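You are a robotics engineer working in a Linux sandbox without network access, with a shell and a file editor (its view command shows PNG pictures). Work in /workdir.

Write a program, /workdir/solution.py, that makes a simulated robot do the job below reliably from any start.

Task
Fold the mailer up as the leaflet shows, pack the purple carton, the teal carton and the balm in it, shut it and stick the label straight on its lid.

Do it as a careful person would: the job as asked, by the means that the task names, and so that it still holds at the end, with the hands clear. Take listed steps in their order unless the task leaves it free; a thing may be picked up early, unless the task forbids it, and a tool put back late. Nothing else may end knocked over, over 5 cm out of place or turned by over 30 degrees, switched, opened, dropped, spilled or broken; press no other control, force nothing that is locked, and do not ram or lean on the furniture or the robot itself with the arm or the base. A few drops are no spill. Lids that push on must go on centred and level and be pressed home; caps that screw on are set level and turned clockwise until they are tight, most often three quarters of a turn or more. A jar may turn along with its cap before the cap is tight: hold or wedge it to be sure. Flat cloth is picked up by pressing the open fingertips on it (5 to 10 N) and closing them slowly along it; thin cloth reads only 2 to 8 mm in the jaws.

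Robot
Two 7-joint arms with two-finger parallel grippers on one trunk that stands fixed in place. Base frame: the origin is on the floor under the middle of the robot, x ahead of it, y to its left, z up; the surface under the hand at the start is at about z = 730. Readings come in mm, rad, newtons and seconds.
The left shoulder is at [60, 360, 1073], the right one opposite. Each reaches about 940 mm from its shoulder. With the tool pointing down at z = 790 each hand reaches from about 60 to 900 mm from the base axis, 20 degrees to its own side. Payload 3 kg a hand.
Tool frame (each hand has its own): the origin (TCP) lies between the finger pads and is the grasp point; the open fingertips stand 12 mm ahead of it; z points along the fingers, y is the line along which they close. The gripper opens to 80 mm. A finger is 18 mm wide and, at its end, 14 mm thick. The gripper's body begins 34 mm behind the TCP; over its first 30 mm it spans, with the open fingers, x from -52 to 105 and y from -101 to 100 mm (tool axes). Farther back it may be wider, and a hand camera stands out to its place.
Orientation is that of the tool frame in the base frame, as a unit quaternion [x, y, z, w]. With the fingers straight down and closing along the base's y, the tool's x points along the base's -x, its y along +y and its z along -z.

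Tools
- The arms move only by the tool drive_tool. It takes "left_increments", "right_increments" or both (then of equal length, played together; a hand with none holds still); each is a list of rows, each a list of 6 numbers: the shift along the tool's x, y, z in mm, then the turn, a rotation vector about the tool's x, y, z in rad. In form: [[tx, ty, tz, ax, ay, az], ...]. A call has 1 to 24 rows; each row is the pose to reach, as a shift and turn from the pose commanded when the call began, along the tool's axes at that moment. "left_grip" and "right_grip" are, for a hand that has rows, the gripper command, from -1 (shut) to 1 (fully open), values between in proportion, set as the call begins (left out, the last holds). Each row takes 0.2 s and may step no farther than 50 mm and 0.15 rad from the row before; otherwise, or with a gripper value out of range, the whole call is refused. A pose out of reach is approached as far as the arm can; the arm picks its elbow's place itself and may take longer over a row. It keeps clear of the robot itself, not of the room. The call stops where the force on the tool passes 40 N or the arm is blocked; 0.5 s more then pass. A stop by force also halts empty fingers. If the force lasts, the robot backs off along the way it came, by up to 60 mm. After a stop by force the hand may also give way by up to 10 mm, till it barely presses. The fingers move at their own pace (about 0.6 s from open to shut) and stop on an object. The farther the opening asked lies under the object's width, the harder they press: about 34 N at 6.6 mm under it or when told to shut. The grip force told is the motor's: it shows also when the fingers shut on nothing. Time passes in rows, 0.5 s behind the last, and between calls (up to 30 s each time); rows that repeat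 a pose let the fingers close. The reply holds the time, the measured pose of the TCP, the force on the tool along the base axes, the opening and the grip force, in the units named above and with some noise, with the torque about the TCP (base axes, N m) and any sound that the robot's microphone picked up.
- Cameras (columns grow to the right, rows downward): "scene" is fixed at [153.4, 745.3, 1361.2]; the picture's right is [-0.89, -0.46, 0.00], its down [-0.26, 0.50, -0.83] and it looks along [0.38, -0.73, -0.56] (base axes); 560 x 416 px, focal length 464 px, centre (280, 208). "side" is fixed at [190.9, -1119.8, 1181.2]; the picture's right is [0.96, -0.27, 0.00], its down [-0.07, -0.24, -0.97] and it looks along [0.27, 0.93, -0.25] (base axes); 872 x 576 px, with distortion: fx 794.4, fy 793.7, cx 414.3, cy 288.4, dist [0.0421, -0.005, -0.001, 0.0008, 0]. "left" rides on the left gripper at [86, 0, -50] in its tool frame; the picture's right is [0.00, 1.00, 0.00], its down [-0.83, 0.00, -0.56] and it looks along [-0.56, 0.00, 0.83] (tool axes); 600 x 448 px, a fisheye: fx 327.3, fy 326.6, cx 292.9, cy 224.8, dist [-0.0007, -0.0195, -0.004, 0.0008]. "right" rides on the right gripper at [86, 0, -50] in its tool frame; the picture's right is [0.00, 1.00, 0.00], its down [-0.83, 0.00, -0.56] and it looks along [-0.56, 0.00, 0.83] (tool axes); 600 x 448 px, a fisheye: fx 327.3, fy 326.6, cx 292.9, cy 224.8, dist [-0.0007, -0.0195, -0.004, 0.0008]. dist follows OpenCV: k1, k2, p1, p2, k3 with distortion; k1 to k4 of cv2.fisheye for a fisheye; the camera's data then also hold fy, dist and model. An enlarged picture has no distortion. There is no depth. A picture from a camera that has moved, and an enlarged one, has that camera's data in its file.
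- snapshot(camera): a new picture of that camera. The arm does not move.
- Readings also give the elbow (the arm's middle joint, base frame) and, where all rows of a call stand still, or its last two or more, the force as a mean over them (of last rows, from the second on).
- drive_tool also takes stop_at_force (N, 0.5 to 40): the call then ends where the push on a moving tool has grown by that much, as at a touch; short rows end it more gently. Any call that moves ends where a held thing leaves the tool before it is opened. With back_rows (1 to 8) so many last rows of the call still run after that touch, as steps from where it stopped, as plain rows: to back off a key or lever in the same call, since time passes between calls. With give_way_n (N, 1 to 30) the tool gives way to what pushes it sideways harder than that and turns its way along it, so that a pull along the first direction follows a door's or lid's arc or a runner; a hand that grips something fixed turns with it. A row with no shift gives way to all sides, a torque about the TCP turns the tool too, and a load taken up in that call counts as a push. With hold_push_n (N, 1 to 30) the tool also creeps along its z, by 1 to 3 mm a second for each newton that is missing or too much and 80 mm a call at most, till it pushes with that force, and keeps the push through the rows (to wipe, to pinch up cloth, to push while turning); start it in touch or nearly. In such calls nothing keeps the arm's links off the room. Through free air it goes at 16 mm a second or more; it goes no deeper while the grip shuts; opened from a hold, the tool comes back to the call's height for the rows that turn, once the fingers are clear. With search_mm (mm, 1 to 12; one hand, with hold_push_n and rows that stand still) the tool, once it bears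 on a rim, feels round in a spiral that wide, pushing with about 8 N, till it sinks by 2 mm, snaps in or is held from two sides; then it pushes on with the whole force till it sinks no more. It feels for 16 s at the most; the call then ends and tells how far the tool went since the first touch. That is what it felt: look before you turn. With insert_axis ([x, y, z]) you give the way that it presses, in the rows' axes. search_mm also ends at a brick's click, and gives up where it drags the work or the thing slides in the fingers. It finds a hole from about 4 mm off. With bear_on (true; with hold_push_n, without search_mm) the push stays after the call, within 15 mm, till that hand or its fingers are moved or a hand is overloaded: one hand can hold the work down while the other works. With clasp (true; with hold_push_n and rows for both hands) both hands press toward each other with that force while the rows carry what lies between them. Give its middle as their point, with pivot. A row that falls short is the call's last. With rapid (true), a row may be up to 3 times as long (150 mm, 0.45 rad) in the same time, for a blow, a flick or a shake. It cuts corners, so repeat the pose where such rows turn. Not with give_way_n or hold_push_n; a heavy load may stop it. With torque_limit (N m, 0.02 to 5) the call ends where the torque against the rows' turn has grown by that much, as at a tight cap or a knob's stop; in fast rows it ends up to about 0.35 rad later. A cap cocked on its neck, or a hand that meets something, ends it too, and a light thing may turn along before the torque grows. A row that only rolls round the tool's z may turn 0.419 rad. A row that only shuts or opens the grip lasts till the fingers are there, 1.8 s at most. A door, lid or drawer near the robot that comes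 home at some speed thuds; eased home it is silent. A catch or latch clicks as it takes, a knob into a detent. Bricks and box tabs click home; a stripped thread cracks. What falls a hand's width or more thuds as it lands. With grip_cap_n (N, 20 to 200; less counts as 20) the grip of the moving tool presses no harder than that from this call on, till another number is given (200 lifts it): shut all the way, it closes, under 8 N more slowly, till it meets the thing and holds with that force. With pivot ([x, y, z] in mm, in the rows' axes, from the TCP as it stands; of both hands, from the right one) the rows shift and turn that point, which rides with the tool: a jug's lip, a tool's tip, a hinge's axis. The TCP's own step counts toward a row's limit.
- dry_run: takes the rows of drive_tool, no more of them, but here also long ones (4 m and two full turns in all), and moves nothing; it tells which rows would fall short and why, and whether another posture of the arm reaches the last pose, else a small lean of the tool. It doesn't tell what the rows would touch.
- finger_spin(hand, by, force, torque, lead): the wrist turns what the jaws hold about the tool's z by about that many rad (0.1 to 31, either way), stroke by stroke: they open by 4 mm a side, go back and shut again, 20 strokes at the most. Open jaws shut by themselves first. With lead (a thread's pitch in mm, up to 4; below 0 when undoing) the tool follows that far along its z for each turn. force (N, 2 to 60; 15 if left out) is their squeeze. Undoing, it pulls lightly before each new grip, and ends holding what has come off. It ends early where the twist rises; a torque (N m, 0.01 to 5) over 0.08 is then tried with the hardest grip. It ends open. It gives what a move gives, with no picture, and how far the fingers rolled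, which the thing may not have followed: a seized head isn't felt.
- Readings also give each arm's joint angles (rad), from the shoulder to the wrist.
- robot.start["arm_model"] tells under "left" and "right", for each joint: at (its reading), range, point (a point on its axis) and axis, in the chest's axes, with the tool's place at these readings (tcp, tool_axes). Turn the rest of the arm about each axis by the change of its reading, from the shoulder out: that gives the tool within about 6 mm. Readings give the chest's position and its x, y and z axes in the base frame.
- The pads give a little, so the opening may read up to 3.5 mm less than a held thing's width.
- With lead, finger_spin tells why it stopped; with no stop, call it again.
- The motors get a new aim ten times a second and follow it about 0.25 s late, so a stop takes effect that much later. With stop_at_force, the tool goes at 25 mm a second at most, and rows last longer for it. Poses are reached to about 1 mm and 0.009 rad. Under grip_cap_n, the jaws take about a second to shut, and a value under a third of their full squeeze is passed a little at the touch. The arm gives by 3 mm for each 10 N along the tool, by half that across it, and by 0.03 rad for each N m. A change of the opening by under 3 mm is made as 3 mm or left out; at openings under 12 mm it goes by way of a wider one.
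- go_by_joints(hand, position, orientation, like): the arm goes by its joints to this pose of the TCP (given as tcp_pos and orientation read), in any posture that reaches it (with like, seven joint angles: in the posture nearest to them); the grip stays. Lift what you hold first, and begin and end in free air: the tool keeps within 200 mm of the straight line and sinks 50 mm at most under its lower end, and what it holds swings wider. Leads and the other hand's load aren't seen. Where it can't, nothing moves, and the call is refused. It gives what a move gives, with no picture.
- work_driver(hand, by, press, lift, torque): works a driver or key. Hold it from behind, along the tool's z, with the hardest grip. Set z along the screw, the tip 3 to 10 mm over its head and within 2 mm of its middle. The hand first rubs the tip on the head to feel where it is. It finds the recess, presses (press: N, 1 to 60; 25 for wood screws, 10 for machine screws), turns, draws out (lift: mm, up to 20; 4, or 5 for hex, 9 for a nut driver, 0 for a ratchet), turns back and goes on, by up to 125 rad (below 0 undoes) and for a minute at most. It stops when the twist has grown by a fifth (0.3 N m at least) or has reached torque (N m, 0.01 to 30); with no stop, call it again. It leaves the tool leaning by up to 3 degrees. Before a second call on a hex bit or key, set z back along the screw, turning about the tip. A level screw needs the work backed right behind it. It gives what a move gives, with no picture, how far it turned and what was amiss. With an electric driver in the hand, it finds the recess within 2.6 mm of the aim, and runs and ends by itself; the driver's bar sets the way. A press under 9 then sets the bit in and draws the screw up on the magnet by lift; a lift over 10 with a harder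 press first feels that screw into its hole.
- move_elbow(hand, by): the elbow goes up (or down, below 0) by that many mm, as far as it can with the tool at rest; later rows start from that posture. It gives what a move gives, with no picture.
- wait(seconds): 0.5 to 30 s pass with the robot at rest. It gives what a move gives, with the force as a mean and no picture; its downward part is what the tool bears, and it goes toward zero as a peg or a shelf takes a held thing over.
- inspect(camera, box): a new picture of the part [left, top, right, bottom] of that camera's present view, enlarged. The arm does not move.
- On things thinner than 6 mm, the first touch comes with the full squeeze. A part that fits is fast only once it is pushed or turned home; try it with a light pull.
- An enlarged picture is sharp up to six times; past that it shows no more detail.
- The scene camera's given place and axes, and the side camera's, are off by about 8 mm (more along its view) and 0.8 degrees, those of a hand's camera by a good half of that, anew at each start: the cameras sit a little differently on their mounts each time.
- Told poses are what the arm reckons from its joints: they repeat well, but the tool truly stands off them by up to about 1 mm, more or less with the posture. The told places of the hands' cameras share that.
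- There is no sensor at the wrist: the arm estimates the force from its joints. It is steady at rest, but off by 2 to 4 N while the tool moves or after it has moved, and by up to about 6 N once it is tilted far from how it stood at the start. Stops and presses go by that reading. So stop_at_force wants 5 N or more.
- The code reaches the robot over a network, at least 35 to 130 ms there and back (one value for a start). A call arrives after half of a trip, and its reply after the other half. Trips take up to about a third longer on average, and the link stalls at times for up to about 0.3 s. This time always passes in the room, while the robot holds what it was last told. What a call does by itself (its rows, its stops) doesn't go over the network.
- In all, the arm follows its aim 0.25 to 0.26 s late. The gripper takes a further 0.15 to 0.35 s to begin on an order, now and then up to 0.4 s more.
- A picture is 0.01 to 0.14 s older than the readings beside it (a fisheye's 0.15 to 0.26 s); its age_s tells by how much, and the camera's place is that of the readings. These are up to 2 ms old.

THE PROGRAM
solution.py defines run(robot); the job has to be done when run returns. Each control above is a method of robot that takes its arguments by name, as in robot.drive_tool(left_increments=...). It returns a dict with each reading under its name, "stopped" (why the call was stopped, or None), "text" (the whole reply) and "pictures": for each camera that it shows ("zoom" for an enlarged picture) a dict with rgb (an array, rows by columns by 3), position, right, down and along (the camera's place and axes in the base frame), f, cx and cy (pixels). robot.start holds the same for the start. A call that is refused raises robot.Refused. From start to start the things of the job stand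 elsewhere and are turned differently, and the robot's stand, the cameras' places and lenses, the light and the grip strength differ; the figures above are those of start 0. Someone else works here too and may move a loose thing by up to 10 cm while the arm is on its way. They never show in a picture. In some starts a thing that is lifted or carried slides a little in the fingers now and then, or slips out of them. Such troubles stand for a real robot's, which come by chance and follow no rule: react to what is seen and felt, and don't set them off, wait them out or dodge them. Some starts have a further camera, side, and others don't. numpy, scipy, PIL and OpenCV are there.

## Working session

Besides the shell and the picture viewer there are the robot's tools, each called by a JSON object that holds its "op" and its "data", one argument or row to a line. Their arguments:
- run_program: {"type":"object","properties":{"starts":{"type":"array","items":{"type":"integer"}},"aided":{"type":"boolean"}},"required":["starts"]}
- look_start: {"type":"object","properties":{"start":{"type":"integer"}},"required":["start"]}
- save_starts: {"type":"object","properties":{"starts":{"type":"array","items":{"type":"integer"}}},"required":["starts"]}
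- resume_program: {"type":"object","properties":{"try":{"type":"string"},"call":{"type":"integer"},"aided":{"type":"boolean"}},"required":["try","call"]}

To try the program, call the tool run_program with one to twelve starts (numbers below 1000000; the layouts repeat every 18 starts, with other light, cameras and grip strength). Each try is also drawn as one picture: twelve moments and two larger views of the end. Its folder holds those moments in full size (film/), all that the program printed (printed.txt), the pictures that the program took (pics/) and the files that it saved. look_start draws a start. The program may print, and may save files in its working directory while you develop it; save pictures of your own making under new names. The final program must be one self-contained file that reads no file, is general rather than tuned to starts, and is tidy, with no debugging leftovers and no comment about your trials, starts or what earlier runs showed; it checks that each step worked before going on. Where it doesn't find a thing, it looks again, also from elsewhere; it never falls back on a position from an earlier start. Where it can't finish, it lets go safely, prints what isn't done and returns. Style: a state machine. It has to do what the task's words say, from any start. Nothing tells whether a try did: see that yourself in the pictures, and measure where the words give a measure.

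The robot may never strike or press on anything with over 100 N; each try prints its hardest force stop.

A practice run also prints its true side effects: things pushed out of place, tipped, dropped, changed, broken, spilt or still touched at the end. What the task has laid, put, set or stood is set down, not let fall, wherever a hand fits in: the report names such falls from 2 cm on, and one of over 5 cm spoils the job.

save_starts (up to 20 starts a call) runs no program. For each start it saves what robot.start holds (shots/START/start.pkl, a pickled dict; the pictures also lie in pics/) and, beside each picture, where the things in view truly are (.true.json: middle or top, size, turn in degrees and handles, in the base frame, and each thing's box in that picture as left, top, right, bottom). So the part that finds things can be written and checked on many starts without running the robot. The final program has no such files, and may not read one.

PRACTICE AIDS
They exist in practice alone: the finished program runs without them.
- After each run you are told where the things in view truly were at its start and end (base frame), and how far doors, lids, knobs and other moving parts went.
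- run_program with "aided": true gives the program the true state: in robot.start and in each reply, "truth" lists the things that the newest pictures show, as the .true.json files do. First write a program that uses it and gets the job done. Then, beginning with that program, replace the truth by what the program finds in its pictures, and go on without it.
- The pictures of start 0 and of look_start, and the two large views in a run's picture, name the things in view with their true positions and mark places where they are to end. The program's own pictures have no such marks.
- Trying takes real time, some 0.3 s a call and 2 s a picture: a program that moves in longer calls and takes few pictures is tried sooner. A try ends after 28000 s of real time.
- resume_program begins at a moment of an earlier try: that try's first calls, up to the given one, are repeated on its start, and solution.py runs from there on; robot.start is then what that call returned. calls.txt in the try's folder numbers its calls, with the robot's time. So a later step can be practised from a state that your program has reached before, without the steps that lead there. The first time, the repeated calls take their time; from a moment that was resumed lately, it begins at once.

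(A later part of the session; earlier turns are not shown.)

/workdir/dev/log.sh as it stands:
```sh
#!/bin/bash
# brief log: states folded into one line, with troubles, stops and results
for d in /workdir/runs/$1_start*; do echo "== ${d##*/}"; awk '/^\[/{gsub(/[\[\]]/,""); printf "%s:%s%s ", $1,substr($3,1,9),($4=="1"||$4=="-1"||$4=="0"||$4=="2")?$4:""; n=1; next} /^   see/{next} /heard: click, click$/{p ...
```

{"op": "run_program", "data": {
  "starts": [0,1,3,11],
  "aided": true
}}

```text
start 0: the program ran to its end; ended at 818 s after 498 calls; force stops 0; side effects: none; picture: runs/079_start0/film.png
truly, at the start (base frame, mm): mailer middle [529.0, 147.0, 731.0], turned -106.0 degrees; purple carton middle [774.0, -134.0, 749.0], turned -12.0 degrees; mailer inside top [533.0, 146.0, 733.0], turned -106.0 degrees; teal carton middle [760.0, -189.0, 749.0], turned -15.0 degrees; balm middle [746.0, -244.0, 747.0], turned -18.0 degrees; label middle [410.0, -187.0, 805.0], turned -76.0 degrees; label feeder middle [447.0, -178.0, 767.0], turned -76.0 degrees; swatch stick middle [624.0, -368.0, 748.0], turned 89.0 degrees; swatch stick middle [658.0, -368.0, 748.0], turned 90.0 degrees; mailer front wall middle [440.0, 173.0, 731.0], turned to 0.0 degrees (shut 90.0, open 0.0); swatch stick middle [691.0, -368.0, 748.0], turned 91.0 degrees; mailer back wall middle [618.0, 121.0, 731.0], turned to -0.0 degrees (shut 90.0, open 0.0); mailer left outer wall middle [565.0, 272.0, 731.0], turned to 0.0 degrees (shut 90.0, open 0.0); mailer right outer wall middle [492.0, 23.0, 731.0], turned to 0.0 degrees (shut 90.0, open 0.0); mailer left front ear middle [475.0, 291.0, 731.0], turned to -0.0 degrees (shut 90.0, open 0.0); mailer right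 front ear middle [406.0, 56.0, 731.0], turned to -0.0 degrees (shut 90.0, open 0.0)
truly, at the end (base frame, mm): label middle [464.0, 105.0, 794.0], turned -91.0 degrees; mailer right wall top middle [457.0, 26.0, 795.0], turned to 80.2 degrees (shut 90.0, open 0.0); mailer left wall top middle [460.0, 217.0, 795.0], turned to 81.9 degrees (shut 90.0, open 0.0); label feeder middle [447.0, -178.0, 767.0], turned -76.0 degrees; mailer left lid wing middle [460.0, 209.0, 769.0], turned to 90.0 degrees (shut 90.0, open 0.0); mailer right outer wall middle [457.0, 23.0, 763.0], turned to 89.6 degrees (shut 90.0, open 0.0); mailer left outer wall middle [460.0, 220.0, 763.0], turned to 89.6 degrees (shut 90.0, open 0.0); mailer right lid wing middle [458.0, 37.0, 769.0], turned to 95.1 degrees (shut 90.0, open 0.0); mailer right inner wall middle [457.0, 30.0, 765.0], turned to 99.1 degrees (shut 90.0, open 0.0); mailer left inner wall middle [460.0, 213.0, 764.0], turned to 97.4 degrees (shut 90.0, open 0.0); mailer lid middle [459.0, 122.0, 792.0], turned to 91.5 degrees (shut 90.0, open 0.0); mailer back wall middle [520.0, 121.0, 763.0], turned to 90.7 degrees (shut 90.0, open 0.0); pink towel middle [608.0, 485.0, 753.0], its own corners [[664.0, 573.0, 733.0], [552.0, 499.0, 732.0], [489.0, 439.0, 733.0], [775.0, 494.0, 733.0]], 30% lying open; mailer front wall middle [397.0, 122.0, 763.0], turned to 89.4 degrees (shut 90.0, open 0.0); goods board middle [760.0, -189.0, 733.0], turned -15.0 degrees; swatch stick middle [624.0, -368.0, 748.0], turned 89.0 degrees
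truly, parts that move: mailer front wall turns from 90 (shut) to 0 (open) degrees: 0 at the start, 0 to 145.4 on the way, 89.4 at the end; mailer back wall turns from 90 (shut) to 0 (open) degrees: -0 at the start, -0 to 138.3 on the way, 90.7 at the end; mailer left outer wall turns from 90 (shut) to 0 (open) degrees: 0 at the start, -3 to 90.4 on the way, 89.6 at the end; mailer right outer wall turns from 90 (shut) to 0 (open) degrees: 0 at the start, -0.2 to 90.4 on the way, 89.6 at the end; mailer left front ear turns from 90 (shut) to 0 (open) degrees: -0 at the start, -10.1 to 137.2 on the way, 89.5 at the end; mailer right front ear turns from 90 (shut) to 0 (open) degrees: -0 at the start, -24.9 to 139.2 on the way, 89.6 at the end; mailer right inner wall turns from 90 (shut) to 0 (open) degrees: 0 at the start, 0 to 110.4 on the way, 99.1 at the end; mailer right wall top turns from 90 (shut) to 0 (open) degrees: 0 at the start, -0.2 to 98 on the way, 80.2 at the end

start 1: the program ran to its end; ended at 816 s after 488 calls; force stops 0; side effects: none; picture: runs/079_start1/film.png
truly, at the start (base frame, mm): mailer middle [431.0, 87.0, 731.0], turned -102.0 degrees; purple carton middle [579.0, -269.0, 749.0], turned 84.0 degrees; mailer inside top [435.0, 86.0, 733.0], turned -102.0 degrees; teal carton middle [636.0, -277.0, 749.0], turned 82.0 degrees; balm middle [691.0, -285.0, 747.0], turned 79.0 degrees; label middle [369.0, -285.0, 805.0], turned -120.0 degrees; swatch stick middle [558.0, -468.0, 748.0], turned 90.0 degrees; swatch stick middle [524.0, -468.0, 748.0], turned 89.0 degrees; swatch stick middle [591.0, -468.0, 748.0], turned 91.0 degrees; label feeder middle [402.0, -305.0, 767.0], turned -120.0 degrees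; swatch stick middle [629.0, -468.0, 748.0], turned 89.0 degrees; mailer front wall middle [341.0, 106.0, 731.0], turned to 0.0 degrees (shut 90.0, open 0.0); mailer right outer wall middle [405.0, -40.0, 732.0], turned to 0.0 degrees (shut 90.0, open 0.0); goods board middle [636.0, -277.0, 733.0], turned 82.0 degrees; mailer right front ear middle [317.0, -14.0, 732.0], turned to 0.0 degrees (shut 90.0, open 0.0); swatch stick middle [663.0, -468.0, 748.0], turned 90.0 degrees
truly, at the end (base frame, mm): mailer middle [453.0, 117.0, 731.0], turned -91.0 degrees; label middle [456.0, 100.0, 794.0], turned -91.0 degrees; mailer left wall top middle [455.0, 212.0, 795.0], turned to 88.5 degrees (shut 90.0, open 0.0); mailer right wall top middle [451.0, 22.0, 795.0], turned to 80.8 degrees (shut 90.0, open 0.0); pink towel middle [507.0, 385.0, 753.0], its own corners [[564.0, 473.0, 733.0], [452.0, 399.0, 732.0], [385.0, 333.0, 733.0], [675.0, 394.0, 733.0]], 31% lying open; mailer left lid wing middle [455.0, 204.0, 769.0], turned to 89.8 degrees (shut 90.0, open 0.0); mailer left outer wall middle [455.0, 215.0, 763.0], turned to 89.6 degrees (shut 90.0, open 0.0); mailer right outer wall middle [451.0, 18.0, 763.0], turned to 89.6 degrees (shut 90.0, open 0.0); mailer right lid wing middle [452.0, 32.0, 769.0], turned to 94.5 degrees (shut 90.0, open 0.0); mailer left inner wall middle [455.0, 208.0, 764.0], turned to 90.8 degrees (shut 90.0, open 0.0); mailer right inner wall middle [451.0, 25.0, 765.0], turned to 98.4 degrees (shut 90.0, open 0.0); mailer lid middle [454.0, 117.0, 792.0], turned to 91.5 degrees (shut 90.0, open 0.0); mailer back wall middle [514.0, 116.0, 763.0], turned to 90.7 degrees (shut 90.0, open 0.0); mailer front wall middle [391.0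, 118.0, 763.0], turned to 89.4 degrees (shut 90.0, open 0.0); label feeder middle [402.0, -305.0, 767.0], turned -120.0 degrees; goods board middle [636.0, -277.0, 733.0], turned 82.0 degrees
truly, parts that move: mailer front wall turns from 90 (shut) to 0 (open) degrees: 0 at the start, 0 to 146.6 on the way, 89.4 at the end; mailer right outer wall turns from 90 (shut) to 0 (open) degrees: 0 at the start, -0.7 to 90.4 on the way, 89.6 at the end; mailer right front ear turns from 90 (shut) to 0 (open) degrees: 0 at the start, -27.9 to 138.4 on the way, 89.5 at the end; mailer right inner wall turns from 90 (shut) to 0 (open) degrees: -0 at the start, -0 to 110.5 on the way, 98.4 at the end; mailer right wall top turns from 90 (shut) to 0 (open) degrees: -0 at the start, -0.2 to 98.1 on the way, 80.8 at the end; mailer left front ear turns from 90 (shut) to 0 (open) degrees: -0 at the start, -12 to 138.1 on the way, 89.5 at the end; mailer left wall top turns from 90 (shut) to 0 (open) degrees: 0.2 at the start, -0.2 to 98.6 on the way, 88.5 at the end; mailer left inner wall turns from 90 (shut) to 0 (open) degrees: 0.2 at the start, 0.1 to 103.2 on the way, 90.8 at the end

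start 3: the program ran to its end; ended at 866 s after 544 calls; force stops 12, the hardest at 50 N; side effects: none; picture: runs/079_start3/film.png
truly, at the start (base frame, mm): mailer middle [537.0, 90.0, 732.0], turned -95.0 degrees; purple carton middle [654.0, -221.0, 749.0], turned 93.0 degrees; mailer inside top [541.0, 89.0, 733.0], turned -95.0 degrees; teal carton middle [711.0, -220.0, 749.0], turned 91.0 degrees; balm middle [767.0, -219.0, 747.0], turned 88.0 degrees; label middle [420.0, -307.0, 805.0], turned -84.0 degrees; label feeder middle [457.0, -303.0, 767.0], turned -84.0 degrees; mailer front wall middle [445.0, 98.0, 732.0], turned to 0.0 degrees (shut 90.0, open 0.0); mailer right front ear middle [434.0, -23.0, 732.0], turned to -0.0 degrees (shut 90.0, open 0.0); mailer right outer wall middle [525.0, -40.0, 732.0], turned to -0.0 degrees (shut 90.0, open 0.0); mailer right wall top middle [522.0, -74.0, 732.0], turned to 0.0 degrees (shut 90.0, open 0.0); mailer back wall middle [630.0, 81.0, 732.0], turned to -0.0 degrees (shut 90.0, open 0.0); mailer left front ear middle [458.0, 220.0, 732.0], turned to 0.0 degrees (shut 90.0, open 0.0); swatch stick middle [624.0, -468.0, 748.0], turned 89.0 degrees; mailer left outer wall middle [550.0, 219.0, 732.0], turned to 0.3 degrees (shut 90.0, open 0.0); mailer right back ear middle [617.0, -41.0, 732.0], turned to -0.0 degrees (shut 90.0, open 0.0)
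truly, at the end (base frame, mm): mailer middle [407.0, 101.0, 731.0], turned -97.0 degrees; label middle [411.0, 82.0, 794.0], turned -96.0 degrees; mailer lid middle [407.0, 101.0, 792.0], turned to 91.2 degrees (shut 90.0, open 0.0); mailer right wall top middle [396.0, 6.0, 795.0], turned to 83.8 degrees (shut 90.0, open 0.0); mailer front wall middle [345.0, 108.0, 763.0], turned to 89.3 degrees (shut 90.0, open 0.0); mailer tuck flap middle [348.0, 108.0, 762.0], turned to 88.3 degrees (shut 90.0, open 0.0); mailer left wall top middle [418.0, 196.0, 795.0], turned to 88.5 degrees (shut 90.0, open 0.0); mailer right lid wing middle [397.0, 17.0, 769.0], turned to 95.0 degrees (shut 90.0, open 0.0); mailer right front ear middle [362.0, 11.0, 762.0], turned to 89.5 degrees (shut 90.0, open 0.0); mailer right inner wall middle [396.0, 10.0, 764.0], turned to 95.5 degrees (shut 90.0, open 0.0); mailer right outer wall middle [395.0, 3.0, 763.0], turned to 89.6 degrees (shut 90.0, open 0.0); mailer left lid wing middle [417.0, 188.0, 769.0], turned to 89.3 degrees (shut 90.0, open 0.0); mailer left front ear middle [384.0, 200.0, 762.0], turned to 89.5 degrees (shut 90.0, open 0.0); mailer back wall middle [467.0, 94.0, 763.0], turned to 91.0 degrees (shut 90.0, open 0.0); mailer left inner wall middle [417.0, 192.0, 764.0], turned to 90.9 degrees (shut 90.0, open 0.0); mailer left outer wall middle [418.0, 199.0, 763.0], turned to 89.6 degrees (shut 90.0, open 0.0)
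truly, parts that move: mailer front wall turns from 90 (shut) to 0 (open) degrees: 0 at the start, 0 to 144.7 on the way, 89.3 at the end; mailer right front ear turns from 90 (shut) to 0 (open) degrees: -0 at the start, -22.9 to 139.4 on the way, 89.5 at the end; mailer right outer wall turns from 90 (shut) to 0 (open) degrees: -0 at the start, -0.4 to 90.4 on the way, 89.6 at the end; mailer right wall top turns from 90 (shut) to 0 (open) degrees: 0 at the start, -0.2 to 97.9 on the way, 83.8 at the end; mailer back wall turns from 90 (shut) to 0 (open) degrees: -0 at the start, -0 to 138.7 on the way, 91 at the end; mailer left front ear turns from 90 (shut) to 0 (open) degrees: 0 at the start, -8.9 to 136.9 on the way, 89.5 at the end; mailer left outer wall turns from 90 (shut) to 0 (open) degrees: 0.3 at the start, -2.3 to 90.4 on the way, 89.6 at the end; mailer right back ear turns from 90 (shut) to 0 (open) degrees: -0 at the start, -8 to 139.9 on the way, 89.6 at the end

start 11: the program ran to its end; ended at 350 s after 277 calls; force stops 12, the hardest at 54 N; side effects: mani towel was pushed out of place; picture: runs/079_start11/film.png
truly, at the start (base frame, mm): mailer middle [455.0, 212.0, 732.0], turned -98.0 degrees; purple carton middle [692.0, -166.0, 749.0], turned -89.0 degrees; mailer inside top [459.0, 212.0, 733.0], turned -98.0 degrees; teal carton middle [635.0, -164.0, 749.0], turned -91.0 degrees; balm middle [579.0, -163.0, 747.0], turned -94.0 degrees; label middle [354.0, -224.0, 805.0], turned -71.0 degrees; label feeder middle [389.0, -211.0, 767.0], turned -71.0 degrees; swatch stick middle [524.0, -368.0, 748.0], turned 89.0 degrees; swatch stick middle [558.0, -368.0, 748.0], turned 90.0 degrees; swatch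 stick middle [592.0, -368.0, 748.0], turned 91.0 degrees; goods board middle [635.0, -164.0, 733.0], turned -91.0 degrees; swatch stick middle [629.0, -368.0, 748.0], turned 89.0 degrees; stick rest middle [610.0, -370.0, 737.0], turned -90.0 degrees; swatch stick middle [663.0, -368.0, 748.0], turned 90.0 degrees; mailer back wall middle [547.0, 200.0, 732.0], turned to -0.2 degrees (shut 90.0, open 0.0); swatch stick middle [697.0, -368.0, 748.0], turned 91.0 degrees
truly, at the end (base frame, mm): mailer middle [468.0, 135.0, 732.0], turned -95.0 degrees; purple carton middle [692.0, -166.0, 749.0], turned -89.0 degrees; mailer inside top [472.0, 135.0, 733.0], turned -95.0 degrees; teal carton middle [635.0, -164.0, 749.0], turned -91.0 degrees; balm middle [579.0, -163.0, 747.0], turned -94.0 degrees; label middle [354.0, -224.0, 805.0], turned -71.0 degrees; mailer right front ear middle [381.0, 21.0, 758.0], turned to -10.3 degrees (shut 90.0, open 0.0); mailer left inner wall middle [485.0, 334.0, 737.0], turned to 1.3 degrees (shut 90.0, open 0.0); mailer left wall top middle [482.0, 299.0, 734.0], turned to 0.8 degrees (shut 90.0, open 0.0); mailer left front ear middle [402.0, 263.0, 759.0], turned to -10.0 degrees (shut 90.0, open 0.0); mailer left back ear middle [553.0, 251.0, 759.0], turned to 0.4 degrees (shut 90.0, open 0.0); mailer left outer wall middle [479.0, 265.0, 733.0], turned to 2.0 degrees (shut 90.0, open 0.0); pink towel middle [486.0, 432.0, 746.0], its own corners [[488.0, 580.0, 734.0], [410.0, 440.0, 734.0], [394.0, 290.0, 733.0], [648.0, 387.0, 735.0]], 43% lying open; mailer right outer wall middle [456.0, 6.0, 732.0], turned to 0.1 degrees (shut 90.0, open 0.0); mailer right wall top middle [453.0, -29.0, 732.0], turned to 0.0 degrees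 (shut 90.0, open 0.0); mailer front wall middle [396.0, 142.0, 761.0], turned to 70.4 degrees (shut 90.0, open 0.0)
truly, parts that move: mailer back wall turns from 90 (shut) to 0 (open) degrees: -0.2 at the start, -0.2 to 137 on the way, 63 at the end; mailer front wall turns from 90 (shut) to 0 (open) degrees: 0 at the start, 0 to 145.5 on the way, 70.4 at the end; mailer left front ear turns from 90 (shut) to 0 (open) degrees: -0 at the start, -10.5 to -0 on the way, -10 at the end; mailer left outer wall turns from 90 (shut) to 0 (open) degrees: 1.4 at the start, -2.2 to 2.7 on the way, 2 at the end; mailer right inner wall turns from 90 (shut) to 0 (open) degrees: 0.1 at the start, 0.1 to 0.5 on the way, 0.2 at the end; mailer left wall top turns from 90 (shut) to 0 (open) degrees: 1.5 at the start, -0.3 to 4.2 on the way, 0.8 at the end; mailer left inner wall turns from 90 (shut) to 0 (open) degrees: 1.3 at the start, 0.4 to 3 on the way, 1.3 at the end; mailer right wall top turns from 90 (shut) to 0 (open) degrees: 0.1 at the start, 0 to 0.5 on the way, 0 at the end
```

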